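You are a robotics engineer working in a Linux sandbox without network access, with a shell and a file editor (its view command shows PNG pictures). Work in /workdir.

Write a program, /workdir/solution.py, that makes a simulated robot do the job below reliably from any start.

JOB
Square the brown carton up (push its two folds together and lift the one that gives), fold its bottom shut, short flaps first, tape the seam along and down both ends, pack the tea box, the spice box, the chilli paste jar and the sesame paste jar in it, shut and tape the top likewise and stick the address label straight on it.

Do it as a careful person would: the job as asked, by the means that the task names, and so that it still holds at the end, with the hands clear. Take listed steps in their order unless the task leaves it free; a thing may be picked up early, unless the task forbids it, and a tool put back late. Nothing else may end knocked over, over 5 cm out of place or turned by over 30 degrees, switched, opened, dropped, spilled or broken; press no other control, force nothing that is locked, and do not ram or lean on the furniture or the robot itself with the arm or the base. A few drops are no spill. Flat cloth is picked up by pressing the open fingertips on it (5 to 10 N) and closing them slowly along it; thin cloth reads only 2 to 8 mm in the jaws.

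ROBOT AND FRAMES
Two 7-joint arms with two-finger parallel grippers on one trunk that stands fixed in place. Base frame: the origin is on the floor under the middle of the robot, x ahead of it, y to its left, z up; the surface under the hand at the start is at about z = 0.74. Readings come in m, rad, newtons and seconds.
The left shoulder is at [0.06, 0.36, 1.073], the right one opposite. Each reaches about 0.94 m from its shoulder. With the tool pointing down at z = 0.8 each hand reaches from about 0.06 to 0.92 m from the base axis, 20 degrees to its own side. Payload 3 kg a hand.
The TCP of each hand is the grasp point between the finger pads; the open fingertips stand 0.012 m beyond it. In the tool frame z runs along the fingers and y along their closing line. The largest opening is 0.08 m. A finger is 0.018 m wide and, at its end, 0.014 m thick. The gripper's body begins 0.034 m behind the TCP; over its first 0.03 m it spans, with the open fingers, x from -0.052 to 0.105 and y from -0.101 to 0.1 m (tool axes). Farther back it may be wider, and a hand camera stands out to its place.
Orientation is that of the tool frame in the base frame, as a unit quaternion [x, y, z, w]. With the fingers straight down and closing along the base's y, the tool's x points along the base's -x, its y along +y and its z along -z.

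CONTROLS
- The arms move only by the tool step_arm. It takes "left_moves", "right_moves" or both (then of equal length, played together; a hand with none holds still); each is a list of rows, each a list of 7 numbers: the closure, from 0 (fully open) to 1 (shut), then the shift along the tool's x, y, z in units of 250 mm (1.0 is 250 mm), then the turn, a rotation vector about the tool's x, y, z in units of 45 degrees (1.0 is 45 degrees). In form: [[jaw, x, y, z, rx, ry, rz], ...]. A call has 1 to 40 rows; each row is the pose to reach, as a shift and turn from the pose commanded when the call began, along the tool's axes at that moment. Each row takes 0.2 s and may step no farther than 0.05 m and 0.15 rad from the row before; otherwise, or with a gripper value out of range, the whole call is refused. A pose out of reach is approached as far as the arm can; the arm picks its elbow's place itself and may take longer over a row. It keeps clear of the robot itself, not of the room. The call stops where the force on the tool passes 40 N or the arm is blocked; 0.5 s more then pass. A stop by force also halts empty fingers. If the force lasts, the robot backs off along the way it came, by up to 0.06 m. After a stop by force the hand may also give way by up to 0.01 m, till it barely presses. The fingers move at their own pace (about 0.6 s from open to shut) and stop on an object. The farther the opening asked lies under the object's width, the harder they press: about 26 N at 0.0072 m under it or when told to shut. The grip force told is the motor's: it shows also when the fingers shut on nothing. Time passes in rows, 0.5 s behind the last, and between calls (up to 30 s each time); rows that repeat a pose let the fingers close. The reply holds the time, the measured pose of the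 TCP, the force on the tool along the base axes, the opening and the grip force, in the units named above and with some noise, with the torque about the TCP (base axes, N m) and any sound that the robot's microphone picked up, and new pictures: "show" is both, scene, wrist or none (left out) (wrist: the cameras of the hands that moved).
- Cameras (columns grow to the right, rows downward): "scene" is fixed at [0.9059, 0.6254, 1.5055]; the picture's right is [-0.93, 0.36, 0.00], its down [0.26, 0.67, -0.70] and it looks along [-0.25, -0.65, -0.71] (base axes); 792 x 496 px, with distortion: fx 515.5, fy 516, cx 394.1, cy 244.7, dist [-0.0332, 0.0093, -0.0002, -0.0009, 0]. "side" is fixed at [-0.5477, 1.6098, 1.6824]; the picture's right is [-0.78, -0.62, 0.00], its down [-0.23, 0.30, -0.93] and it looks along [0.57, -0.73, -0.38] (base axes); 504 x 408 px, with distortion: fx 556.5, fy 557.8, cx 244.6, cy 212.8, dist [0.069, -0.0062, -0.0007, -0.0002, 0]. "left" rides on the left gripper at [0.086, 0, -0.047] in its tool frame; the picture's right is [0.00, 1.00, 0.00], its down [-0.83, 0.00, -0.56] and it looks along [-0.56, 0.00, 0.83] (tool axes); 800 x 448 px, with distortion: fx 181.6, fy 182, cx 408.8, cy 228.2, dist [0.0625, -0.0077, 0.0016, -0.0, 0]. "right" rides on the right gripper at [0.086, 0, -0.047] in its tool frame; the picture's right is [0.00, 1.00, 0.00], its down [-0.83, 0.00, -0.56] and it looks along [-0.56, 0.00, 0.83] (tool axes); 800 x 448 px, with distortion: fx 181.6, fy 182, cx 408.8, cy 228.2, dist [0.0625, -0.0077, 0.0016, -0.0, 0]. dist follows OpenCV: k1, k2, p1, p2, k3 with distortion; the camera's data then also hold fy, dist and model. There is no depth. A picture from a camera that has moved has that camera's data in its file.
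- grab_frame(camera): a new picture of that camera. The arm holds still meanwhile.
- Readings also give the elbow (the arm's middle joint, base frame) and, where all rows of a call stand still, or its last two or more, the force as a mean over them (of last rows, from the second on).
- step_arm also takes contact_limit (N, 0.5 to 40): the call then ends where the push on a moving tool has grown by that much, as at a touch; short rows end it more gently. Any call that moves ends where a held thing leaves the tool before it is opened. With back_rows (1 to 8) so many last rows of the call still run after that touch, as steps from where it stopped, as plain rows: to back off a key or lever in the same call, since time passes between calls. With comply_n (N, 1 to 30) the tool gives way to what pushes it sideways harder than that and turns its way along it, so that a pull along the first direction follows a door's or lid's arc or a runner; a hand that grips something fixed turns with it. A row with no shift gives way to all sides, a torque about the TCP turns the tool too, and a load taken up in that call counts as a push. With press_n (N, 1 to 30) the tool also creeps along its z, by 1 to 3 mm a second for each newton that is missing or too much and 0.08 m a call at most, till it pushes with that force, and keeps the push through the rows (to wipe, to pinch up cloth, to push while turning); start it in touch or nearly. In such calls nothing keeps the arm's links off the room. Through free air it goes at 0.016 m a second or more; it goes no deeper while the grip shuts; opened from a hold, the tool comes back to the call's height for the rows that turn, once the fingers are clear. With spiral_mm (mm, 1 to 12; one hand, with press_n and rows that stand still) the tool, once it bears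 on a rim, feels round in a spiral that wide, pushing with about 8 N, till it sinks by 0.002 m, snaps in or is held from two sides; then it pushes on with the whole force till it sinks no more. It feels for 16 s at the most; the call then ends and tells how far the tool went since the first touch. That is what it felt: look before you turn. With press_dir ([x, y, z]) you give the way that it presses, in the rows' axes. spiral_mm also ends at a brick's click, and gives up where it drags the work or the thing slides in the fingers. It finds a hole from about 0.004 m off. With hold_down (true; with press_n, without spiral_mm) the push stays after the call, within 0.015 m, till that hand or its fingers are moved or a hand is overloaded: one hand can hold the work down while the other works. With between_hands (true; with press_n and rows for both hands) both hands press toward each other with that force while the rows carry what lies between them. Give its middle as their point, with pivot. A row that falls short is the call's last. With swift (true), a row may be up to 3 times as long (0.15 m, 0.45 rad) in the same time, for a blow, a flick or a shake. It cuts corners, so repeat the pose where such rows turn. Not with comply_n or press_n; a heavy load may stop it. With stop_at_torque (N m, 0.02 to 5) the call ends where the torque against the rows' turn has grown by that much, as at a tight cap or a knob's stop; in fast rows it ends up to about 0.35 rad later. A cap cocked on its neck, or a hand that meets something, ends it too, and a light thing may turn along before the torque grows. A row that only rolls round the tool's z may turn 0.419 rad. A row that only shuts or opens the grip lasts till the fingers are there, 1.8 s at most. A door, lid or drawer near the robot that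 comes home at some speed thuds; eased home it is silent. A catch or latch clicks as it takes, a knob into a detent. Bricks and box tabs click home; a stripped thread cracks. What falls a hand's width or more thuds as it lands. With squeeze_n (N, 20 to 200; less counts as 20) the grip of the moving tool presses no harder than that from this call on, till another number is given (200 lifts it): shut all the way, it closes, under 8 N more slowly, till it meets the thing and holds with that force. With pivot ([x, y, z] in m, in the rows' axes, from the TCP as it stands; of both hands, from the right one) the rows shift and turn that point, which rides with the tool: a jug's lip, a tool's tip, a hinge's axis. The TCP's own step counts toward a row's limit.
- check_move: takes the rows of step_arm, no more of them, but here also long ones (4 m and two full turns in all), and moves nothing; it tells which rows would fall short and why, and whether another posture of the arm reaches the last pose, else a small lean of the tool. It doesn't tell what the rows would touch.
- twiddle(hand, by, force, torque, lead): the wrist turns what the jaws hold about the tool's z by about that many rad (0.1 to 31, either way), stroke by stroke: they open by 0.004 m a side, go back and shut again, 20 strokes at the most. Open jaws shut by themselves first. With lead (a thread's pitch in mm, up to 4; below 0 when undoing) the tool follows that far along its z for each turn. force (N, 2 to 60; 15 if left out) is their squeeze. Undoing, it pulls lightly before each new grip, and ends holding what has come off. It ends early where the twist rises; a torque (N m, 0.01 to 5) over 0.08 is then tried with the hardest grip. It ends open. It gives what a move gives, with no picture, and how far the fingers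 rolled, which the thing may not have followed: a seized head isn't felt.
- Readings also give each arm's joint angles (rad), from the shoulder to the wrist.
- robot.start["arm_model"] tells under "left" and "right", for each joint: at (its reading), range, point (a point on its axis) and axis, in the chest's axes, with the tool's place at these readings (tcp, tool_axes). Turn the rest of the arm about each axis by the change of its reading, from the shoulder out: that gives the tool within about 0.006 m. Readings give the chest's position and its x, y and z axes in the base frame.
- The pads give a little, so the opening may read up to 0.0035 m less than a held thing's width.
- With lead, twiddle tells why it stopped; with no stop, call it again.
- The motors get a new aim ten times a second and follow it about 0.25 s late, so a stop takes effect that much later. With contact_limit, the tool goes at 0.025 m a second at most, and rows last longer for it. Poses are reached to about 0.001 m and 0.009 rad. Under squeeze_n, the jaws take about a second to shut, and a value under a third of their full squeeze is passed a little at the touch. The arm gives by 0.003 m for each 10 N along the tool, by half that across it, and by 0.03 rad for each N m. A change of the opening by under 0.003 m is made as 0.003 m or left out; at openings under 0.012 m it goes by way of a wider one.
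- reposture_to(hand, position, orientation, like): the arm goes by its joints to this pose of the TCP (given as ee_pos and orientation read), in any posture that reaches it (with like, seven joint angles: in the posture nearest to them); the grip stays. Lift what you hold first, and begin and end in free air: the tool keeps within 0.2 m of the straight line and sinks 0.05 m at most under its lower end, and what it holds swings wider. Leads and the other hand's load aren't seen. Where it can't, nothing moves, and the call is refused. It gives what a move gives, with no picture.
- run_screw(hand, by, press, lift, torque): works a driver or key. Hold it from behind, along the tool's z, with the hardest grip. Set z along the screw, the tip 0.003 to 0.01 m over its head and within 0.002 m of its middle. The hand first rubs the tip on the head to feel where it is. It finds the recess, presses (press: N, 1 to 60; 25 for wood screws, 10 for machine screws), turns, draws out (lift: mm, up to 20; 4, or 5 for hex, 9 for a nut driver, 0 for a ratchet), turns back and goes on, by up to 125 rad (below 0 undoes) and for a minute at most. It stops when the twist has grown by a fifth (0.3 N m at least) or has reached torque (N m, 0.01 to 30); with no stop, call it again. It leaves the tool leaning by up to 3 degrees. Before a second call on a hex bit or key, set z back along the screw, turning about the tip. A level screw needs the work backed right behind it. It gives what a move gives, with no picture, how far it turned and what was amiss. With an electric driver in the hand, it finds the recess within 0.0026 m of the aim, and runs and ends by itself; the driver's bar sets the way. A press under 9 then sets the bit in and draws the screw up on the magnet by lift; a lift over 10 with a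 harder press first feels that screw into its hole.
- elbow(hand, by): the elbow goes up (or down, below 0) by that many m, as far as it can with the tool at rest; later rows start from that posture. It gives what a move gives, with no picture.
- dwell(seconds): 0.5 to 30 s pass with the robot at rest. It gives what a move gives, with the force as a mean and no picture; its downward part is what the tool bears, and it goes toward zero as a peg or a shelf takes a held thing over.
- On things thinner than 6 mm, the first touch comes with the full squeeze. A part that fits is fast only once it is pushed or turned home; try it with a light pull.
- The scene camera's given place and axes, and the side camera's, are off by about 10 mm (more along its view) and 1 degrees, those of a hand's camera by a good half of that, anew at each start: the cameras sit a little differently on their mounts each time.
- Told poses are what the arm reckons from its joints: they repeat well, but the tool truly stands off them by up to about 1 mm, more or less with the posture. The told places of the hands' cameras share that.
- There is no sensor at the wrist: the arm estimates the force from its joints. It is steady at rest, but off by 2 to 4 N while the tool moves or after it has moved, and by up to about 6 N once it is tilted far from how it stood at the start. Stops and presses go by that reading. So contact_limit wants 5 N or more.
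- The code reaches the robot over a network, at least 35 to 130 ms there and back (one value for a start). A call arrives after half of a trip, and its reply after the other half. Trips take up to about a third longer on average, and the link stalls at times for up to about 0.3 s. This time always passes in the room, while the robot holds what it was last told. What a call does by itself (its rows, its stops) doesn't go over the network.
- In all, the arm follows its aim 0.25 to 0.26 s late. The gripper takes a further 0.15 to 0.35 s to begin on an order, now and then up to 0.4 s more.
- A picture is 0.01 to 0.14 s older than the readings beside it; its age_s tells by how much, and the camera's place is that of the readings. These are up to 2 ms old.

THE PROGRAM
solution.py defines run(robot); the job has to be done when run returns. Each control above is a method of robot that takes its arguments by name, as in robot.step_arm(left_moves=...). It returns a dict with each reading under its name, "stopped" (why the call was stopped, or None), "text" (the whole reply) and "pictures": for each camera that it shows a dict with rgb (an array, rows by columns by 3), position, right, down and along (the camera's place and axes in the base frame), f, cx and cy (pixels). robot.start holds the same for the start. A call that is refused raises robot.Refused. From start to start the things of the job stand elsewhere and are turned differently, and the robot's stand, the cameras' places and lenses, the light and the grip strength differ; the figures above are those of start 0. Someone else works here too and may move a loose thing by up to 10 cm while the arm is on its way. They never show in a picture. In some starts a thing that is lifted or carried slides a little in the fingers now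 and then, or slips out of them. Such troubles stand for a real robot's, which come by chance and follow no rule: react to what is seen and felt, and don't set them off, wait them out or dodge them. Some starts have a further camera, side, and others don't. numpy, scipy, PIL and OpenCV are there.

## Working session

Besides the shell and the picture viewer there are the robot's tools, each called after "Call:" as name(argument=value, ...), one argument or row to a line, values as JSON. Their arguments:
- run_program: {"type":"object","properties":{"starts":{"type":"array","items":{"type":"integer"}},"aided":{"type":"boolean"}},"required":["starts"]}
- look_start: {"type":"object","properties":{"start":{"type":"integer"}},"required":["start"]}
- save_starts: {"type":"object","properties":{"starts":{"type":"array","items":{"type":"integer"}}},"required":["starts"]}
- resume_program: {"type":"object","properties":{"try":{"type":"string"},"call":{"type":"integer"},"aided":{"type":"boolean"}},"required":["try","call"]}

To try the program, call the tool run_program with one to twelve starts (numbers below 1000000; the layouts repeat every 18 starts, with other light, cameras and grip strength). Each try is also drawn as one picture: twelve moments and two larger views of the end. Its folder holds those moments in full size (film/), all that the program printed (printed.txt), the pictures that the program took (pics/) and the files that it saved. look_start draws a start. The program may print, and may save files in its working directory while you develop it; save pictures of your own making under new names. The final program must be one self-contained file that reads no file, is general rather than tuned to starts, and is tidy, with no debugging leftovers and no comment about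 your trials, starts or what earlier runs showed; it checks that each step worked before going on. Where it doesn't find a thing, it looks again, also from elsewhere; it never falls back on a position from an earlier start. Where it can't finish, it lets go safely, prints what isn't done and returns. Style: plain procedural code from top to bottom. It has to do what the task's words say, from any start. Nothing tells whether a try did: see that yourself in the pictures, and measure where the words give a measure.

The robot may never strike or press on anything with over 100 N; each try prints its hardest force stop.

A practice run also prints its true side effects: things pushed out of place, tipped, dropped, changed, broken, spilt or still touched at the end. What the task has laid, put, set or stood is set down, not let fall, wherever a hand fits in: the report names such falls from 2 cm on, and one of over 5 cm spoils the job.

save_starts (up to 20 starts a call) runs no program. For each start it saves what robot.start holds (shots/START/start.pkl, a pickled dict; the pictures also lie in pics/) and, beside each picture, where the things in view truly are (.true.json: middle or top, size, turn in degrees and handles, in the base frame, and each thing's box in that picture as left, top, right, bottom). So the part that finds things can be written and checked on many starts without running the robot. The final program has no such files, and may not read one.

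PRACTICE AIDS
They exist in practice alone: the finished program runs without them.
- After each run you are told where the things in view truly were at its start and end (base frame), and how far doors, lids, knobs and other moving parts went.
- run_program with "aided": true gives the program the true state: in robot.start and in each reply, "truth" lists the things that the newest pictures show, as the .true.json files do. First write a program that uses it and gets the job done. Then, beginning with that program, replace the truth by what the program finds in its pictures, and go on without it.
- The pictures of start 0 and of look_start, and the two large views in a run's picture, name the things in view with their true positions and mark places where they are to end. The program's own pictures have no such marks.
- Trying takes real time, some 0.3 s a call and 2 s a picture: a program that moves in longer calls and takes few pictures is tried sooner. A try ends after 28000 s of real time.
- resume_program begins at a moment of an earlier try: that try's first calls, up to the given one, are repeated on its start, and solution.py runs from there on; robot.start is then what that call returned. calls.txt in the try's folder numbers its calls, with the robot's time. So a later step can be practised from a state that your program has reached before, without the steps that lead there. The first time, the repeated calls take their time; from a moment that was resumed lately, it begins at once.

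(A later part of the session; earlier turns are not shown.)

```bash
cd /workdir && cat src/c_see.py src/d_things.py
```

```text
# ---------------------------------------------------------------- finding things

# Ranges of log(red / green), log(green / blue) and brightness, all relative to the grey table top.
# Overexposed pixels count as brightness 8.
COLOURS = {
    'brown': ((0.09, 0.33), (0.12, 0.50), (0.25, 9)),
    'green': ((-2, -0.17), (0.07, 2), (0, 9)),
    'yellow': ((0.08, 0.39), (0.58, 3), (0.4, 9)),
    'gold': ((-0.08, 0.19), (0.20, 0.80), (0.6, 9)),
    'brass': ((0.05, 0.27), (0.50, 0.95), (0.4, 9)),
    'amber': ((0.22, 0.42), (0.45, 3), (0.85, 9)),
    'glare': ((-0.15, 0.2), (-0.15, 0.8), (7, 9)),
    'red': ((0.45, 3), (-0.3, 0.4), (0.2, 9)),
    'orange': ((0.29, 0.56), (0.42, 1.2), (0.2, 9)),
    'reddish': ((0.22, 3), (-0.3, 3), (0.2, 9)),
    'yellowish': ((-0.08, 3), (0.19, 3), (0.2, 9)),
    'black': ((-0.2, 0.25), (-0.3, 0.3), (-1, 0.6)),
    'dark': ((-0.25, 0.05), (-0.3, 0.08), (-1, 0.95)),
    'white': ((-0.07, 0.09), (-0.06, 0.13), (1.15, 9)),
    'steel': ((-2, 0.16), (-2, 0.25), (0.3, 9)),
    'grey': ((-0.23, 0.09), (-0.15, 0.14), (0.45, 9)),
}


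def balance(views):
    """Takes each camera's colour cast and brightness from the grey table ahead of the robot."""
    state['grey'] = {}
    for hand in HANDS:
        pixels = np.vstack([view['rgb'][draw(view, [block((0.55, -0.4, TABLE), (0.75, 0.2, TABLE))]) & view['clear']]
                            for view in views if view['hand'] == hand]) + 1.0
        pixels = pixels[np.ptp(pixels, axis=1) < 0.3 * pixels.max(1)]
        state['grey'][hand] = np.median(pixels / pixels[:, 1:2], 0) * np.median(pixels[:, 1])


def likeness(view, colours):
    """For each pixel, from 0 to 1, how well it fits any of the named colours."""
    if colours not in view:
        image = cv2.GaussianBlur(np.float32(view['rgb'] / state['grey'][view['hand']]), (0, 0), 0.7) + 0.04
        brightness = np.where(view['rgb'][..., 1] > 228, 8, image.max(2))
        values = np.log(image[..., 0] / image[..., 1]), np.log(image[..., 1] / image[..., 2]), brightness
        view[colours] = np.max([np.min([np.clip(0.5 + np.minimum(value - low, high - value) / soft, 0, 1)
                                        for value, (low, high), soft in zip(values, COLOURS[name], (0.06, 0.1, 0.3))], 0)
                                for name in colours.split()], 0)
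    return view[colours]


def agreement(views, colours, points):
    """The mean likeness of a grid of points over the views that see them."""
    total = sum(sample(view, likeness(view, colours) * view['clear'], points) for view in views)
    return (total + 0.03) / (sum(sample(view, view['clear'], points) for view in views) + 0.1)


def level_grid(xs, ys, height):
    return np.stack([*np.meshgrid(xs, ys, indexing='ij'), np.full((len(xs), len(ys)), height)], -1)


def placed(points, pose):
    """Points of a thing that stands on the table at pose (x, y, yaw)."""
    return np.asarray(points) @ rot(Z, pose[2]).T + vec(pose[0], pose[1], TABLE)


def best_of(candidates):
    return max(candidates, key=lambda candidate: candidate[1])


def candidates(views, probes, around, reach, yaws, step=0.004):
    """Yields the poses within reach at which every probe (colours, points of the thing) shows its colours.

    Each comes with its score, the best first.
    """
    margin = int(max(np.linalg.norm(points[:, :2], axis=1).max() for _, points in probes) / step) + 2
    xs, ys = (around[i] + step * np.arange(-int(reach / step) - margin, int(reach / step) + margin + 1) for i in (0, 1))
    layers = {(colours, height): agreement(views, colours, level_grid(xs, ys, TABLE + height))
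              for colours, points in probes for height in set(points[:, 2].round(3))}
    size, scores = len(xs) - 2 * margin, []
    for yaw in yaws:
        score = 1
        for colours, points in probes:
            cells = np.rint(points @ rot(Z, yaw).T / step).astype(int) + margin
            score = score * sum(layers[colours, height][i:i + size, j:j + size]
                                for (i, j, _), height in zip(cells, points[:, 2].round(3))) / len(points)
        scores.append(cv2.GaussianBlur(score, (0, 0), 1) ** (1 / len(probes)))
    scores = np.array(scores)
    for _ in range(4):
        k, i, j = np.unravel_index(scores.argmax(), scores.shape)
        yield vec(xs[i + margin], ys[j + margin], yaws[k]), scores[k, i, j]
        scores[:, max(0, i - 8):i + 9, max(0, j - 8):j + 9] = 0


def search(*arguments):
    return next(candidates(*arguments))


def find_outline(view, solids, colours, span):
    """Follows the solids' outline and looks up to span pixels across it for the edge at which the colours end.

    Returns the edge points as rows (two corner numbers, share between them, normal, pixel) and how many were tried.
    """
    corners, spots, first = project(view, np.vstack(solids)), [], 0
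    for solid in solids:
        hull = first + cv2.convexHull(np.float32(corners[first:first + len(solid)]), returnPoints=False)[:, 0]
        for i, j in zip(hull, np.roll(hull, -1)):
            length = np.linalg.norm(corners[j] - corners[i])
            if 0.7 < length < 1500:
                count = int(length / 4) + 1
                spots += [(i, j, (k + 0.5) / count, *((corners[j] - corners[i])[::-1] * [1, -1] / length)) for k in range(count)]
        first += len(solid)
    if not spots:
        return np.zeros((0, 7)), 0
    spots = np.array(spots)
    middle = corners[spots[:, 0].astype(int)] * (1 - spots[:, 2:3]) + corners[spots[:, 1].astype(int)] * spots[:, 2:3]
    offsets = np.arange(-span - 4, span + 4.1, 0.5)
    line = np.float32(np.clip(middle[:, None] + offsets[:, None] * spots[:, None, 3:5], -9, 9999))
    covered, clear, like, rgb = (cv2.remap(np.float32(image), line[..., 0], line[..., 1], cv2.INTER_LINEAR)
                                 for image in (draw(view, solids), view['clear'], likeness(view, colours), view['rgb']))
    tried = (covered[:, (offsets >= 2.5) & (offsets <= 4)].max(1) < 0.5) & (clear[:, abs(offsets) < 5].min(1) > 0.9)
    ends = cv2.filter2D(like, -1, np.array([[1] * 6 + [0] * 5 + [-1] * 6]) / 6)
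    slope = np.linalg.norm(cv2.filter2D(rgb, -1, np.array([[1, 2, 2, 0, -2, -2, -1]]) / 5), axis=2)
    peak = (slope >= np.roll(slope, 1, 1)) & (slope > np.roll(slope, -1, 1)) & (abs(offsets) <= span) & (ends > 0.35)
    score = peak * ends * np.sqrt(slope) / (1 + (offsets / span) ** 2)
    found = np.flatnonzero(tried & (score.max(1) > 0))
    best = score[found].argmax(1)
    before, at, after = (slope[found, best + k] for k in (-1, 0, 1))
    shift = offsets[best] + 0.25 * (before - after) / (before - 2 * at + after - 1e-9)
    return np.column_stack([spots[found], middle[found] + shift[:, None] * spots[found, 3:5]]), tried.sum()


def fit(views, shape, colours, guess, spread, spans=(10, 6, 3, 3)):
    """Adjusts the values given to shape() till its outline lies on the edges seen.

    Returns the values and the share of the outline that the pictures confirm.
    """
    guess, spread, change, share = vec(*guess), vec(*spread), np.zeros(len(guess)), 0
    for span in spans:
        edges = [find_outline(view, shape(guess + change * spread), colours, span) for view in views]

        def misses(trial):
            points, gaps = np.vstack(shape(guess + trial * spread)), []
            for view, (edge, _) in zip(views, edges):
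                a, b = project(view, points)[edge[:, :2].T.astype(int)]
                gaps.append(((a + (b - a) * edge[:, 2:3] - edge[:, 5:]) * edge[:, 3:5]).sum(1))
            gaps = np.concatenate(gaps) * 3 / span
            return np.concatenate([trial, np.sign(gaps) * np.sqrt(np.log1p(gaps ** 2)) * span / 3])

        result = least_squares(misses, change, max_nfev=15)
        change = result.x
        share = (abs(result.fun[len(guess):]) < 1.27).sum() / max(20, sum(tried for _, tried in edges))
    return guess + change * spread, share


# Goods: length, width (across which they are gripped), height, and the colours of body, top and outline.
GOODS = {
    'tea box': (0.070, 0.048, 0.075, 'green', 'green', 'green'),
    'spice box': (0.062, 0.040, 0.070, 'yellowish', 'yellow', 'yellowish'),
    'chilli paste jar': (0.054, 0.054, 0.074, 'red', 'gold glare', 'reddish yellowish glare'),
    'sesame paste jar': (0.052, 0.052, 0.066, 'black', 'gold glare', 'black yellowish glare'),
}
FLOOR = 0.008
# How a good can rest: upright, its top toward the yaw with a narrow or a broad side up, or upside down.
RESTS = [np.eye(3), rot(Y, 90), rot(Y, 90) @ rot(Z, 90), rot(Y, 180)]


def good_solid(name):
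    length, width, height = GOODS[name][:3]
    if length == width:
        return drum(0, 0, width / 2, 0, height)
    return block((-length / 2, -width / 2, 0), (length / 2, width / 2, height))


def good_size(name, pose):
    return abs(RESTS[int(pose[3])]).round() @ GOODS[name][:3]


def on_good(name, points, pose):
    """Points of the good that rests at pose (x, y, yaw, rest)."""
    return placed((points - Z * GOODS[name][2] / 2) @ RESTS[int(pose[3])].T + Z * good_size(name, pose)[2] / 2, pose)


def find_good(views, name, around, reach):
    """Pose of an upright good, its length along the yaw, or None."""
    length, width, height, body, top, outline = GOODS[name]
    solid = good_solid(name)
    probes = [(top, np.vstack([solid[1::2] * [scale, scale, 1] for scale in (0.6, 0.9)])), (body, solid[1::2] * [0.7, 0.7, 0.25]),
              ('grey', drum(0, 0, 0.055, height, height)[::4])]
    for pose, score in candidates(views, probes, around, reach, [0] if length == width else range(0, 180, 10), 0.003):
        pose, share = fit(views, lambda values: [placed(solid, values)], outline, pose, (0.02, 0.02, 20),
                          (8, 5, 3, 3) if len(views) > 1 else (12, 12, 8, 5, 3, 3))
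        state['note'] = score, share
        if score > 0.4 and share > 0.5:
            return vec(*pose, 0)
    return None


def right_way_up(views, name, pose):
    """From -1 to 1, how much more a jar's lid or a box's bar codes show where they should than at the other end."""
    length, width, height = GOODS[name][:3]
    if length == width:
        colours, marks = 'gold brass glare', drum(0, 0, width / 2 - 0.002, height - 0.009, height - 0.002)
        normals = unit(marks * [1, 1, 0] + Z * 0.02)
    else:
        colours = 'grey'
        marks = np.vstack([block((-length / 2, -y, 0.15 * height), (length / 2, y, 0.3 * height)) for y in np.linspace(0.001, 0.012, 6)])
        normals = unit(marks * X)
    points, opposite = (on_good(name, each, pose)[None] for each in (marks, marks * [1, 1, -1] + Z * height))
    contrasts = []
    for view in views:
        facing = ((on_good(name, marks + normals, pose) - points) * unit(view['camera'][0] - points)).sum(-1) > 0.2
        contrasts += list((agreement([view], colours, points) - agreement([view], colours, opposite))[facing])
    return sum(contrasts) / (len(contrasts) + 1)


def find_fallen(views, name, around, reach):
    """Pose of a good that may rest on any of its sides, or None."""
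    body, outline, solid = GOODS[name][3].replace('ish', ''), GOODS[name][5], good_solid(name)
    probes = [(body, drum(0, 0, 0.012, 0.02, 0.035)), ('grey brown', drum(0, 0, 0.08, 0.03, 0.03))]
    core, fits = 0.85 * solid + 0.15 * solid.mean(0), []
    for place, score in candidates(views, probes, around, reach, [0]):
        for rest in range(4 * (score > 0.4)):
            probes = [(outline, on_good(name, core, (0, 0, 0, rest)).round(2) - Z * TABLE)]
            for turn in (0, 90):
                guess, _ = search(views, probes, place, 0.04, range(turn, turn + 90, 10))
                pose, share = fit(views, lambda values: [on_good(name, solid, (*values, rest))], outline, guess, (0.02, 0.02, 30), (10, 6, 4, 3))
                for each in (vec(*pose, rest), vec(*pose + Z * 180, rest)):
                    fits.append((each, share + 0.4 * right_way_up(views, name, each) + score / 2 + 0.05 * (rest == 0)))
    state['note'] = [max((f[1] for f in fits if f[0][3] == r), default=0) for r in range(4)]
    return best_of(fits + [(None, 0.85)])[0]


def find_packed(views, name, around, reach):
    """Pose of a good that stands upright in the carton, by its top, or None."""
    colours = GOODS[name][4].replace('gold', 'brass').replace('yellow', 'amber')
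    top = good_solid(name)[1::2] + Z * FLOOR
    probes = [(colours, np.vstack([top * [scale, scale, 1] for scale in (0.4, 0.85)]))]
    for pose, score in candidates(views, probes, around, reach, range(0, 180, 10), 0.003):
        pose, share = fit(views, lambda values: [placed(top, values)], colours, pose, (0.01, 0.01, 10), (8, 5, 3, 3))
        state['note'] = score, share
        if score > 0.6 and share > 0.5 and all(np.linalg.norm(pose[:2] - state['places'][other][:2]) > 0.03 for other in state['packed']):
            return vec(*pose, 0)
    return None


def find_flat(views, around, reach):
    """Pose of the flat carton's middle; at yaw 0 its bottom flaps point at the robot."""
    inside = level_grid(np.linspace(-0.118, 0.118, 6), np.linspace(-0.173, 0.173, 8), 0.01).reshape(-1, 3)
    pose, score = search(views, [('brown', inside)], around, reach, range(-90, 90, 3))
    writing = level_grid(np.linspace(-0.02, 0.03, 20), np.linspace(-0.13, -0.02, 40), 0.0125)
    redness = [1 - agreement(views, 'brown', placed(writing, pose + [0, 0, turn])).mean() for turn in (0, 180)]
    pose[2] = wrap(pose[2] + 180 * np.argmax(redness))
    sheets = [block((-0.126, -0.03, 0), (0.126, 0.18, 0.0033)), block((-0.122, -0.18, 0.003), (0.122, -0.03, 0.006)),
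              block((-0.122, 0.03, 0.007), (0.122, 0.18, 0.009)), block((-0.126, -0.18, 0.009), (0.126, 0.03, 0.0125))]
    pose, share = fit(views, lambda values: [placed(sheet, values) for sheet in sheets], 'brown', pose, (0.02, 0.02, 10))
    state['note'] = score, share, *redness
    return pose if score > 0.6 and share > 0.4 else None


# The tape gun's handle and roll, as it lies on its side.
GUN = [np.vstack([block((-0.151, -0.028, 0.016), (-0.03, -0.006, 0.042)), block((-0.151, -0.025, 0.013), (-0.03, -0.009, 0.045))]),
       drum(0.037, 0.0095, 0.0538, 0.004, 0.054)]
# How it can rest, as a turn and the height of its middle: on that side, on the other, or on edge with its roll down or up.
GUN_RESTS = [(np.eye(3), 0.029), (rot(X, 180), 0.029), (rot(Y, -21.3) @ rot(X, -90), 0.049), (rot(Y, -6.8) @ rot(X, 90), 0.046)]


def on_gun(points, pose):
    """Points of the gun that rests at pose (x, y, yaw, rest)."""
    turn, height = GUN_RESTS[int(pose[3])]
    return placed((points - Z * 0.029) @ turn.T + Z * height, pose)


def find_gun(views, around, reach):
    """Pose of the tape gun, its roller toward the yaw, or None."""
    handle = 'red', level_grid(np.linspace(-0.145, -0.045, 8), [-0.022, -0.012], 0.029).reshape(-1, 3)
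    roll, hub = (drum(0.037, 0.01, radius, 0.052, 0.052) for radius in (0.047, 0.025))
    band = 'orange', drum(0.037, 0.01, 0.045, 0.02, 0.04)
    marks = ([('orange', roll), ('red', hub)],
             [('orange brown', roll[roll[:, 1] > 0.03] - Z * 0.046), ('steel', hub[hub[:, 1] < 0.01] - Z * 0.046)], [band], [band])
    fits = [(None, 0)]
    for rest, probes in enumerate(marks):
        probes = [(colours, (on_gun(points, (0, 0, 0, rest)) * 2).round(2) / 2 - Z * TABLE) for colours, points in probes + [handle]]
        pose, score = search(views, probes, around, reach, range(-180, 180, 3))
        if score > 0.62:
            pose, share = fit(views, lambda values: [on_gun(part, (*values, rest)) for part in GUN], 'reddish yellowish', pose, (0.02, 0.02, 10))
            fits.append((vec(*pose, rest), (score + share) * (share > 0.35)))
        if fits[-1][1] > 1.6:
            break
    state['note'] = [entry[1] for entry in fits[1:]]
    return best_of(fits)[0]


LABEL = block((-0.057, -0.038, 0), (0.057, 0.038, 0))[::2]


def find_label(views, around, reach):
    """Pose of the label on its feeder, which it overhangs toward the robot."""
    probes = [('white', level_grid(np.linspace(-0.052, 0.052, 7), [-0.034, 0.034], 0.075).reshape(-1, 3)),
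              ('dark', level_grid(np.linspace(-0.02, 0.075, 5), [-0.05, 0.05], 0.07).reshape(-1, 3))]
    fits = []
    for first in range(-90, 90, 36):
        pose, score = search(views, probes, around, reach, range(first, first + 36, 6), 0.003)
        pose, share = fit(views, lambda values: [placed(LABEL + Z * 0.075, values)], 'white', pose, (0.02, 0.02, 15), (8, 6, 4, 3))
        fits.append((pose, score * share))
    pose, quality = best_of(fits)
    state['note'] = [entry[1] for entry in fits]
    return pose if quality > 0.4 else None


def find_table_edge(views, y):
    """The x at which the table begins, near this y."""
    xs = np.arange(0.2, 0.75, 0.004)
    share = agreement(views, 'grey', level_grid(xs, y + np.arange(-0.3, 0.3, 0.004), TABLE)).mean(1)
    rise = np.convolve(share, [1] * 4 + [0.0] + [-1] * 4, 'same') + np.convolve(share, [0.3] * 12 + [0] + [-0.3] * 12, 'same')
    return xs[12 + rise[12:-12].argmax()]


def find_tube(views, around):
    """Pose of the wall that the opened carton lies on, and the angle to which its short walls are raised."""
    def shape(values):
        lower, upper = vec(0, 0, 0.0017), vec(0, -0.152 * cos(values[3]), 0.0017 + 0.152 * sin(values[3]))
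        long, short = block((-0.126, -0.105, -0.0017), (0.126, 0.105, 0.0017)), block((-0.122, -0.108, 0), (0.122, 0.108, 0))
        return [placed(part, values) for part in (long + lower, long + upper, np.vstack([short + lower, short + upper]))]

    fits = []
    for raised in (85, 60, 35, 8):
        corners = np.vstack(shape((0, 0, 0, raised))[:2])[::2] - Z * TABLE
        pose, _ = search(views, [('brown', 0.9 * corners + 0.1 * corners.mean(0))], around, 0.12, around[2] + np.arange(-30, 31, 5))
        fits.append(fit(views, shape, 'brown', (*pose, raised), (0.03, 0.03, 10, 20), (14, 10, 6, 3, 3)))
        if fits[-1][1] > 0.8:
            break
    values, share = best_of(fits)
    state['note'] = (share,)
    return values if share > 0.5 else None


# Half the carton's length and width, from its middle to the middle of a wall.
LONG, SHORT = 0.1065, 0.0765
FLAPS = {'left': Y, 'right': -Y, 'far': X, 'near': -X}


def hinge(flap):
    """Distance of an upper flap's hinge from the standing carton's axis, and its height over the table."""
    long_flap = state['carton']['lengthwise'] == (flap in HANDS)
    return (SHORT if long_flap else LONG), state['carton']['middle'] + (0.051 if long_flap else 0.047)


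def carton_panels(values):
    """The standing carton's solids for (x, y, yaw, skew, sway of the flaps it stands on, four upper flap angles)."""
    middle, half = state['carton']['middle'], vec(hinge('far')[0], hinge('left')[0]) + 0.0015
    solids = [block((*-half, middle - 0.05), (*half, middle + 0.048))]
    for (flap, outward), angle in zip(FLAPS.items(), values[5:]):
        distance, height = hinge(flap)
        panels = [(height, Z * cos(angle) - outward * sin(angle))]
        if middle > 0.1:
            panels.append((2 * middle - height, unit(abs(outward) * sin(values[4]) * (distance == SHORT) - Z)))
        for level, along in panels:
            across, width = np.cross(outward, Z), LONG + SHORT - distance - 0.003
            solids.append(outward * distance + Z * level + block((0, -width, -0.0017), (0.075, width, 0.0017))
                          @ [along, across, np.cross(along, across)])
    return [placed(solid + np.outer(solid[:, 1], X) * sin(values[3]), values) for solid in solids]


def find_carton(views, moved):
    """Updates what is known of the standing carton and returns it, or None if it doesn't look as expected.

    The flaps named in moved are looked for at any angle, the others near where they were.
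    """
    carton = state['carton']
    spread = 0.02, 0.02, 8, 3, 3, *(15 if flap in moved else 3 for flap in FLAPS)

    def refined(guess):
        return fit(views, carton_panels, 'brown orange', guess, spread, (12, 8, 5, 3, 3))

    def support(guess):
        panels = carton_panels(guess)
        return sum(len(find_outline(view, panels, 'brown orange', 3)[0])
                   - (1 - likeness(view, 'brown orange')[draw(view, panels) & view['clear']]).sum() / 40 for view in views)

    shape = 0, 0, *(carton['flaps'][flap] for flap in FLAPS)
    values, share = refined((*carton['pose'], *shape))
    if share < 0.8:
        corners = np.vstack([0.85 * solid + 0.15 * solid.mean(0) for solid in carton_panels((0, 0, 0, *shape))])
        corners[:, 2] = (corners[:, 2] - TABLE).round(2)
        pose, _ = search(views, [('brown orange', corners)], carton['pose'], 0.32, carton['pose'][2] + np.arange(-90, 90, 5))
        other, other_share = refined((*pose, *shape))
        if other_share > share + 0.1:
            values, share = other, other_share
    for index in (5 + list(FLAPS).index(flap) for flap in moved):
        trials = [np.where(np.arange(9) == index, angle, values) for angle in range(-60, 85, 8)]
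        trial, points = best_of([(trial, support(trial)) for trial in trials])
        if points > support(values) + 20:
            values, share = refined(trial)
    state['note'] = (share, values[4] / 100)
    if share < 0.6:
        return None
    carton.update(pose=values[:3], skew=values[3], flaps=dict(zip(FLAPS, values[5:])))
    return carton
```

```bash
cd /workdir && cat src/e_steps.py
```

```text
# ---------------------------------------------------------------- looking round

def fingertips_on(point, normal, axes, jaw=1, gap=0):
    """The pose at which the fingertips stand gap off a surface with that outward normal."""
    gap += (0.054 - 0.04 * jaw) * abs(normal @ axes[:, 1]) + 0.0087 * abs(normal @ axes[:, 0])
    return point + gap * normal - 0.0123 * axes[:, 2], axes, jaw


def leaning(hand, yaw, lean):
    """Axes of a hand that reaches in from its own side with the fingers side by side and the camera outside."""
    return rot(Z, yaw) @ rot(X, -SIDE[hand] * lean) @ down(-90 * SIDE[hand])


def look_from_sides(around, height):
    views = look(**{hand: (vec(around[0] - 0.02, around[1] + 0.15 * SIDE[hand], height), leaning(hand, 0, 12), 0)
                    for hand in HANDS})
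    for hand in HANDS:
        relax(hand)
    return views


def look_for(name, find, around, height):
    """Looks at a place from both sides till find() answers, higher up each time."""
    for rise in (0, 0.05, 0.1):
        found = find(look_from_sides(around[:2] - vec(rise, 0), height + rise))
        if found is not None:
            return found
    raise RuntimeError(f'the {name} is not to be seen as it should be')


def survey():
    """Calibrates the cameras, finds all things, and picks the places to work at and to keep the goods."""
    move_both(lambda hand: at_height(aim(hand), max(1.04, aim(hand)[0][2])))
    views = []
    for rise in (0, 0.07):
        for x, y, z, lean, yaw in ((0.52, 0.23, 1.1, 0, 0), (0.66, 0.16, 1.04, 0, 85), (0.66, 0.19, 1.08, 0, 170),
                                   (0.6, 0.23, 1.04, 20, 90), (0.66, 0.22, 1.04, 0, 0)):
            views += look(**{hand: (vec(x - rise, side * y, z + rise), rot(X, -side * lean) @ down(-side * yaw), 0)
                             for hand, side in SIDE.items()})
        matches = match_features(views[-10:])
        calibrate(views[-10:], matches)
        balance(views)
        points = calibrate(views[-10:], matches, find_flat(views[-10:], (0.62, -0.05), 0.35))
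        for view in views:
            update_view(view)
        places = {name: find_good(views, name, (0.65, 0.1), 0.45) for name in GOODS}
        places.update({'carton': find_flat(views, (0.62, -0.05), 0.35), 'tape gun': find_gun(views, (0.65, -0.25), 0.45),
                       'label': find_label(views, (0.75, -0.25), 0.45)})
        missing = [name for name, pose in places.items() if pose is None]
        if not missing:
            break
    else:
        raise RuntimeError('not found: ' + ', '.join(missing))
    y = max(0.03, placed(np.vstack(GUN), places['tape gun'])[:, 1].max() + 0.4, places['label'][1] + 0.4)
    state['edge'] = find_table_edge(views, y)
    state['wall'] = min(-0.52, hand_points(gun_grasp(places['tape gun']))[:, 1].min() - 0.004)
    x = max(0.56, state['edge'] + 0.137)
    nearer = np.clip(0.6, x - 0.04, x + 0.02)
    state['spots'] = dict(crosswise=vec(x, y, 0), lengthwise=vec(x, y, -10),
                          taping=vec(nearer, max(0.03, y - 0.15), 70 * (0.575 - nearer)))
    state['spots']['gun'] = vec(min(nearer + 0.03, places['label'][0] - 0.26), state['spots']['taping'][1] - 0.21, 0, 0)
    front = max(0.48, find_table_edge(views, y + 0.6) + 0.075)
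    state['bays'] = [vec(front + dx, y + dy) for dy in (0.645, 0.54) for dx in (0.1, 0)]
    board = points[(abs(points - [0.95, 0, TABLE + 0.17]) < [0.35, 0.3, 0.08]).all(1)]
    state['board'] = np.median(board[:, 0] - 0.36 * (board[:, 2] - TABLE)) if len(board) > 20 else np.inf
    state['places'], state['gun start'] = places, places['tape gun']


# ---------------------------------------------------------------- handling the goods

# How far a carried good stays over the table.
LIFT = 0.025


def jaw_for(width):
    return max(0.0, 1 - width / 0.08)


def hand_points(pose):
    """Points on the outside of the hand at this pose."""
    position, axes, jaw = pose
    half = 0.04 * (1 - jaw)
    points = [(x, side * (half + y), z) for side in (1, -1) for x in (-0.009, 0.009)
              for y, z in ((0, 0.012), (0.014, 0.012), (0, -0.015), (0.02, -0.015))]
    points += [(x, y, z) for x in (-0.03, 0.03) for y in np.linspace(-0.1, 0.1, 9) for z in (-0.04, -0.11)]
    points += [(x, y, z) for y in (-0.02, 0.02) for x, z in ((-0.053, -0.045), (0.095, -0.05), (0.115, -0.07))]
    return position + np.array(points) @ axes.T


def off_board(points):
    """How far the points are from the leaflet's board, which leans back."""
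    return state['board'] + 0.36 * (points[:, 2] - TABLE) - points[:, 0] - 0.01


def clearance(name, points):
    """How far the points stay from the leaflet's board, the label's feeder, the carton and the other goods."""
    places = state['places']
    carton = (state['carton']['pose'], vec(0.34, 0.28, 0.155)) if 'carton' in state else (places['carton'], vec(0.25, 0.36, 0.012))
    things = [(places[other], good_size(other, places[other])) for other in GOODS.keys() - {name}]
    gaps = [off_board(points)]
    for pose, size in things + [carton, (places['label'], vec(0.17, 0.12, 0.075))]:
        local = abs((points - placed(Z * size[2] / 2, pose)) @ rot(Z, pose[2]))
        if size[0] == size[1]:
            local[:, 0], local[:, 1] = np.hypot(local[:, 0], local[:, 1]), 0
        gaps.append((local - size / 2).max(1))
    return np.min(gaps)


def handy(hand, pose):
    """Whether the hand can take this pose and lift from there."""
    return max(stretch(hand, pose[0] + Z * rise, pose[1]) for rise in (0, 0.1)) < 0.705 and abs(twist(hand, *pose[:2])) < 145


def grasps(hand, name, point, ways):
    """The grasps at a point of the good for those ways (turn, tilt) that are handy, the best first, each with its turn."""
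    pose, options = state['places'][name], []
    for turn, tilt in ways:
        span = good_size(name, pose)[0 if turn % 180 == 90 else 1]
        grasp = placed(point, pose), down(pose[2] + turn) @ rot(Y, tilt), jaw_for(span + 0.018)
        if handy(hand, grasp):
            travel = np.degrees(Rotation.from_matrix(aim(hand)[1].T @ grasp[1]).magnitude())
            options.append((abs(tilt) + travel / 12 + 600 * span - 6000 * min(0.012, clearance(name, hand_points(grasp))), grasp, turn))
    return [option[1:] for option in sorted(options, key=lambda option: option[0])]


def top_grasps(hand, name, depth, across_only):
    length, width, height = good_size(name, state['places'][name])
    turns = range(0, 360, 10 if length == width else 180 if across_only else 90)
    return grasps(hand, name, Z * (height - depth), [(turn, tilt) for turn in turns for tilt in (0, 10, -10, 18, -18, 25, -25, 32, -32)])


def seek(hand, name, find):
    """Finds a thing that isn't where it was, looking from farther off and from several sides."""
    around = state['places'][name]
    beyond = np.linalg.norm(around[:2] - [0.06, 0.36 * SIDE[hand]]) - 0.7
    for back, yaw in ((0.05, 0), (0.12, -60), (0.12, 50)):
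        spot = vec(*around[:2], 1.08) - rot(Z, bearing(hand, around)) @ X * max(back, beyond)
        pose = find(look(**{hand: (spot, down(yaw * SIDE[hand]), 0)}), around)
        if pose is not None:
            state['places'][name] = pose
            return
    raise RuntimeError(f'the {name} is not to be found')


def find_anew(name):
    """Finds a good that has fallen or been moved, and sees from two sides how it rests."""
    seek('left', name, lambda views, around: find_fallen(views, name, around, 0.3))
    around = state['places'][name]
    views = [view for yaw in (0, -90) for view in look(left=(placed((-0.07, 0, 0.19), (*around[:2], yaw)), down(yaw), 0))]
    pose = find_fallen(views, name, around, 0.05)
    if pose is not None:
        state['places'][name] = pose


def carry(hand, name, path, **options):
    """Moves a hand with the good it holds. Tells whether that is still in the fingers."""
    width = opening(hand)
    stopped = try_move(**{hand: path}, **options)
    state['places'][name] = vec(*aim(hand)[0][:2], *state['places'][name][2:])
    return not stopped and opening(hand) > width - 0.008


def low_route(hand, name, goal):
    """Waypoints that carry a lifted good to just over the goal, close to the table wherever nothing is in the way."""
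    rows = [aim(hand)] + interpolate({hand: route(hand, shifted(goal, Z * LIFT))}, 0.15, 0.7)[hand]
    rises = []
    for pose in rows:
        points = np.vstack([hand_points(pose), drum(*pose[0][:2], 0.042, TABLE + LIFT, TABLE + 0.06)])
        rises.append(max((0, 0.07, 0.145), key=lambda rise: min(0.008, clearance(name, points + Z * rise))))
    return [within_reach(hand, shifted(pose, Z * max(rises[max(0, index - 1):index + 2]))) for index, pose in enumerate(rows)]


def lift_good(hand, name, grasp, span):
    """Grips a good where it is span wide and lifts it. Tells whether that worked."""
    move(**{hand: route(hand, at_height(grasp, max(TABLE + 0.11, grasp[0][2] + 0.05)))})
    if not try_move(**{hand: grasp}, speed=0.06):
        try_move(**{hand: shifted(grasp, 0, 1)}, hold=3, squeeze_n=20)
    if abs(opening(hand) - span) < 0.007 and carry(hand, name, shifted(grasp, Z * LIFT, 1), speed=0.07):
        return True
    move(**{hand: [(None, None, grasp[2])] * 4 + [within_reach(hand, at_height(grasp, TABLE + 0.17))]})
    return False


def park(hand):
    """Takes an empty hand up and to its own side."""
    move(**{hand: within_reach(hand, at_height(aim(hand), TABLE + 0.25))})
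    move(**{hand: route(hand, (vec(0.55, 0.3 * SIDE[hand], 1.06), leaning(hand, 0, 12), 0))})


def put_right(name):
    """Turns a fallen good up by a quarter. One that lies awkwardly or stands out of the left hand's reach is moved first."""
    pose = state['places'][name]
    length, width, height = good_size(name, pose)
    slanting = grasps('left', name, vec(length / 2 - 0.016, 0, height - 0.021), [(0, 45), (180, -30)] if pose[3] else [])
    plans = [('left', grasp, 90) for grasp, _ in slanting if clearance(name, hand_points(grasp)) > 0.005]
    plans += [(hand, grasp, 0) for hand in HANDS for grasp, _ in top_grasps(hand, name, 0.021, True)[:3]]
    spots = level_grid(np.arange(max(state['edge'] + 0.08, state['bays'][1][0]), 0.85, 0.03), np.arange(-0.2, state['bays'][0][1], 0.03), TABLE)
    for hand, grasp, roll in plans:
        yaw, space, reach = (-90, 0.13, 0.66) if hand == 'left' else (pose[2], 0.055, 0.8)
        turn = rot(Z, yaw) @ rot(Y, -roll) @ rot(Z, -pose[2])
        for spot in sorted(spots.reshape(-1, 3), key=lambda spot: np.linalg.norm(spot[:2] - pose[:2])):
            end = spot + Z * (length if roll else height) / 2 + turn @ (grasp[0] - placed(Z * height / 2, pose)), turn @ grasp[1], 1
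            around = np.vstack([drum(0, 0, radius, 0, 0.05) for radius in np.linspace(0.02, space, 4)]) + spot
            if np.linalg.norm(spot[:2] - [0.06, 0.36]) < reach and handy(hand, end) and clearance(name, np.vstack([around, hand_points(end)])) > 0.005:
                if hand == 'right':
                    park('left')
                move(**{hand: route(hand, within_reach(hand, at_height(grasp, TABLE + 0.2)))})
                if lift_good(hand, name, grasp, width) and carry(hand, name, [shifted(row, Z * 0.015) for row in low_route(hand, name, end)]):
                    set_down(hand, name, end)
                park(hand)
                return find_anew(name)
    raise RuntimeError(f'the {name} is out of reach')


def pick_good(name, depth, across_only):
    """Takes a good with the left hand, once a close look shows it at rest. Returns the grasp and the good's turn in it."""
    for _ in range(12):
        around, options = state['places'][name], top_grasps('left', name, depth, across_only)
        if around[3] or not options:
            put_right(name)
            continue
        move(left=route('left', within_reach('left', at_height(shifted(options[0][0], 0, 0), max(aim('left')[0][2] - 0.05, TABLE + 0.15)))))
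        pose = find_good(look(left=at_height(shifted(options[0][0], 0, 0), TABLE + 0.125)), name, around, 0.05)
        if pose is None:
            find_anew(name)
            continue
        state['places'][name] = pose
        for grasp, turn in top_grasps('left', name, depth, across_only)[:1]:
            if np.linalg.norm((pose - around)[:2]) < 0.01:
                if lift_good('left', name, grasp, GOODS[name][0 if turn % 180 == 90 else 1]):
                    return grasp, turn
                find_anew(name)
    raise RuntimeError(f'the {name} does not stay in the fingers')


def set_down(hand, name, pose):
    """Lowers the held good till it stands, lets go and lifts the hand away. Tells whether it was held all the way."""
    held = carry(hand, name, shifted(pose, Z * 0.015), speed=0.08)
    if held:
        try_move(**{hand: pose}, speed=0.025, contact_limit=7)
    jaw = jaw_for(opening(hand) + 0.009)
    move(**{hand: [(None, None, jaw)] * 3 + [shifted(pose, Z * 0.11, jaw)]}, speed=0.15)
    return held


def clear_goods():
    """Stands the goods aside, out of the way of the arms, the freest and leftmost first."""
    def ease(name):
        room = [clearance(name, hand_points(grasp)) for grasp, _ in top_grasps('left', name, 0.016, False)[:1]]
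        return min(0.012, sum(room)), state['places'][name][1]

    waiting = state.setdefault('waiting', list(GOODS))
    for _ in range(12):
        name, bay = max(waiting, key=ease), state['bays'][-len(waiting)]
        grasp, turn = pick_good(name, 0.016, False)
        yaw = state['places'][name][2] + turn
        wide = turn % 180 == 90 and 'box' in name
        goal = min((0, 180) if wide else (-90, 90), key=lambda angle: abs(wrap(angle - yaw)) + 90 * (angle > 0))
        pose = vec(*bay, grasp[0][2]), rot(Z, goal - yaw) @ grasp[1], 1
        if carry('left', name, low_route('left', name, pose)) and set_down('left', name, pose):
            state['places'][name] = vec(*bay, 90, 0)
            waiting.remove(name)
        else:
            find_anew(name)
        if not waiting:
            return
    raise RuntimeError('the goods could not be stood aside')


# ---------------------------------------------------------------- opening the carton

def look_at_flat():
    around = state['places']['carton']
    state['places']['carton'] = look_for('flat carton', lambda views: find_flat(views, around, 0.15), around, TABLE + 0.26)
    return state['places']['carton']


def slide_flat():
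    """Slides the flat carton to the working place under the fingertips of both hands."""
    goal = state['spots']['crosswise'] - Y * 0.075
    for _ in range(6):
        pose = look_at_flat()
        if np.linalg.norm((pose - goal)[:2]) < 0.015 and abs(pose[2]) < 5:
            return pose
        turn = np.clip(pose[2], -90, 90)
        start = np.clip(pose[2], -45, 45)

        def touch(hand, share, height):
            yaw = start - turn * share
            return fingertips_on(placed((0, 0.11 * SIDE[hand], height), (*(pose + (goal - pose) * share)[:2], yaw)),
                                 Z, leaning(hand, yaw, 3), 0.5)

        move_both(lambda hand: touch(hand, 0, 0.035))
        move_both(lambda hand: touch(hand, 0, 0.006), speed=0.04)
        move_both(lambda hand: [touch(hand, share, 0.006) for share in np.linspace(0, 1, 12)] + [touch(hand, 1, 0.006), touch(hand, 1, 0.04)],
                  speed=0.12, turn=0.5)
    raise RuntimeError('the flat carton does not follow the fingers')


def look_at_tube():
    around = state['tube']
    tube = state['tube'] = look_for('opened carton', lambda views: find_tube(views, around), around, TABLE + 0.3)
    state['places']['carton'] = vec(*placed(Y * -0.075, tube)[:2], tube[2])


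def push_folds(peak):
    """Pushes the two folds together, lifts the right one over to the peak angle, and lets it spring back square."""
    tube = state['tube']

    def edge_at(hand, y, z, lean):
        axes = leaning(hand, tube[2], lean)
        return placed((0, y, z), tube) - axes @ vec(-0.0087, 0, 0.0123), axes, 0

    def push(hand, angle, slack=0):
        if hand == 'left':
            y = np.interp(angle, (12, 40, 83, 90, 105, 120, 136, 150), (0.098, 0.102, 0.107, 0.116, 0.137, 0.165, 0.25, 0.28))
            return edge_at(hand, y + slack, np.interp(angle, (30, 90), (0.003, 0.012)), np.interp(angle, (30, 80), (8, 30)))
        radius = slack + np.interp(angle, (12, 40, 90, 120), (0.143, 0.145, 0.146, 0.148))
        return edge_at(hand, -0.105 - radius * cos(angle), 0.0035 + radius * sin(angle),
                       np.interp(angle, (0, 40, 90, 136), (22, 28, 25, 10)))

    start = tube[3]
    move_both(lambda hand: [at_height(push(hand, start, 0.02), aim(hand)[0][2] - 0.05), shifted(push(hand, start, 0.02), Z * 0.03)])
    move_both(lambda hand: push(hand, start, 0.017), speed=0.05)
    move_both(lambda hand: push(hand, start), speed=0.02)
    move_both(lambda hand: [push(hand, angle) for angle in np.linspace(start, peak, 34)], speed=0.1, hold=6)
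    move(right=[push('right', angle, 0.012) for angle in np.linspace(peak - 6, 66, 10)], speed=0.1)
    move_both(lambda hand: at_height(aim(hand), TABLE + 0.22))


def square_up():
    peak = 136
    for _ in range(5):
        if 'tube' not in state or state['tube'][3] < 10:
            flat = slide_flat()
            state['tube'] = vec(*placed(Y * 0.075, flat)[:2], flat[2], 2)
        if state['tube'][3] > 73:
            return
        push_folds(peak)
        look_at_tube()
        peak += 5 * (state['tube'][3] > 55)
    raise RuntimeError('the carton does not stay square')


def between_hands(hand, middle, yaw, roll, half, jaw, droop=0):
    """A level hand's pose with its fingertips flat on a wall, half off the middle; roll turns it about the line of push."""
    outward = rot(Z, yaw) @ Y * SIDE[hand]
    axes = rot(Z, yaw) @ rot(Y, roll) @ rot(X, -90 * SIDE[hand]) @ down() @ rot(Y, -droop * sin(roll))
    return fingertips_on(middle + outward * half, outward, axes, jaw)


def turn_hands_down():
    for hand in HANDS:
        reposture(hand, (aim(hand)[0] + vec(0, 0.05 * SIDE[hand], 0.03), leaning(hand, 0, 12), 0))


def stand_up():
    """Takes the lying carton between the hands and stands it bottom up."""
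    if 'carton' in state:
        return
    square_up()
    tube = state['tube']
    start, end = placed((0, -0.106 * cos(tube[3]), 0.108), tube), placed((0.03, 0, 0.127), state['spots']['crosswise'])

    def grip(hand, middle, share, half=0.105):
        return between_hands(hand, middle, tube[2] * (1 - share), 90 * share, half, 0.45, 5)

    move_both(lambda hand: grip(hand, start + Z * 0.14, 0, 0.15))
    move_both(lambda hand: grip(hand, start, 0, 0.135), speed=0.12)
    move_both(lambda hand: grip(hand, start, 0), speed=0.04, hold=2)
    move_both(lambda hand: [grip(hand, start + Z * 0.085, 0), grip(hand, end + Z * 0.05, 1)], speed=0.1, turn=0.5)
    move_both(lambda hand: grip(hand, end, 1), speed=0.05)
    move_both(lambda hand: [grip(hand, end, 1, 0.112), grip(hand, end, 1, 0.14), grip(hand, end + Z * 0.18, 1, 0.15)], speed=0.15)
    turn_hands_down()
    state['carton'] = dict(pose=state['spots']['crosswise'], lengthwise=False, middle=0.126, flaps=dict.fromkeys(FLAPS, 0))
    look_at_carton()
```

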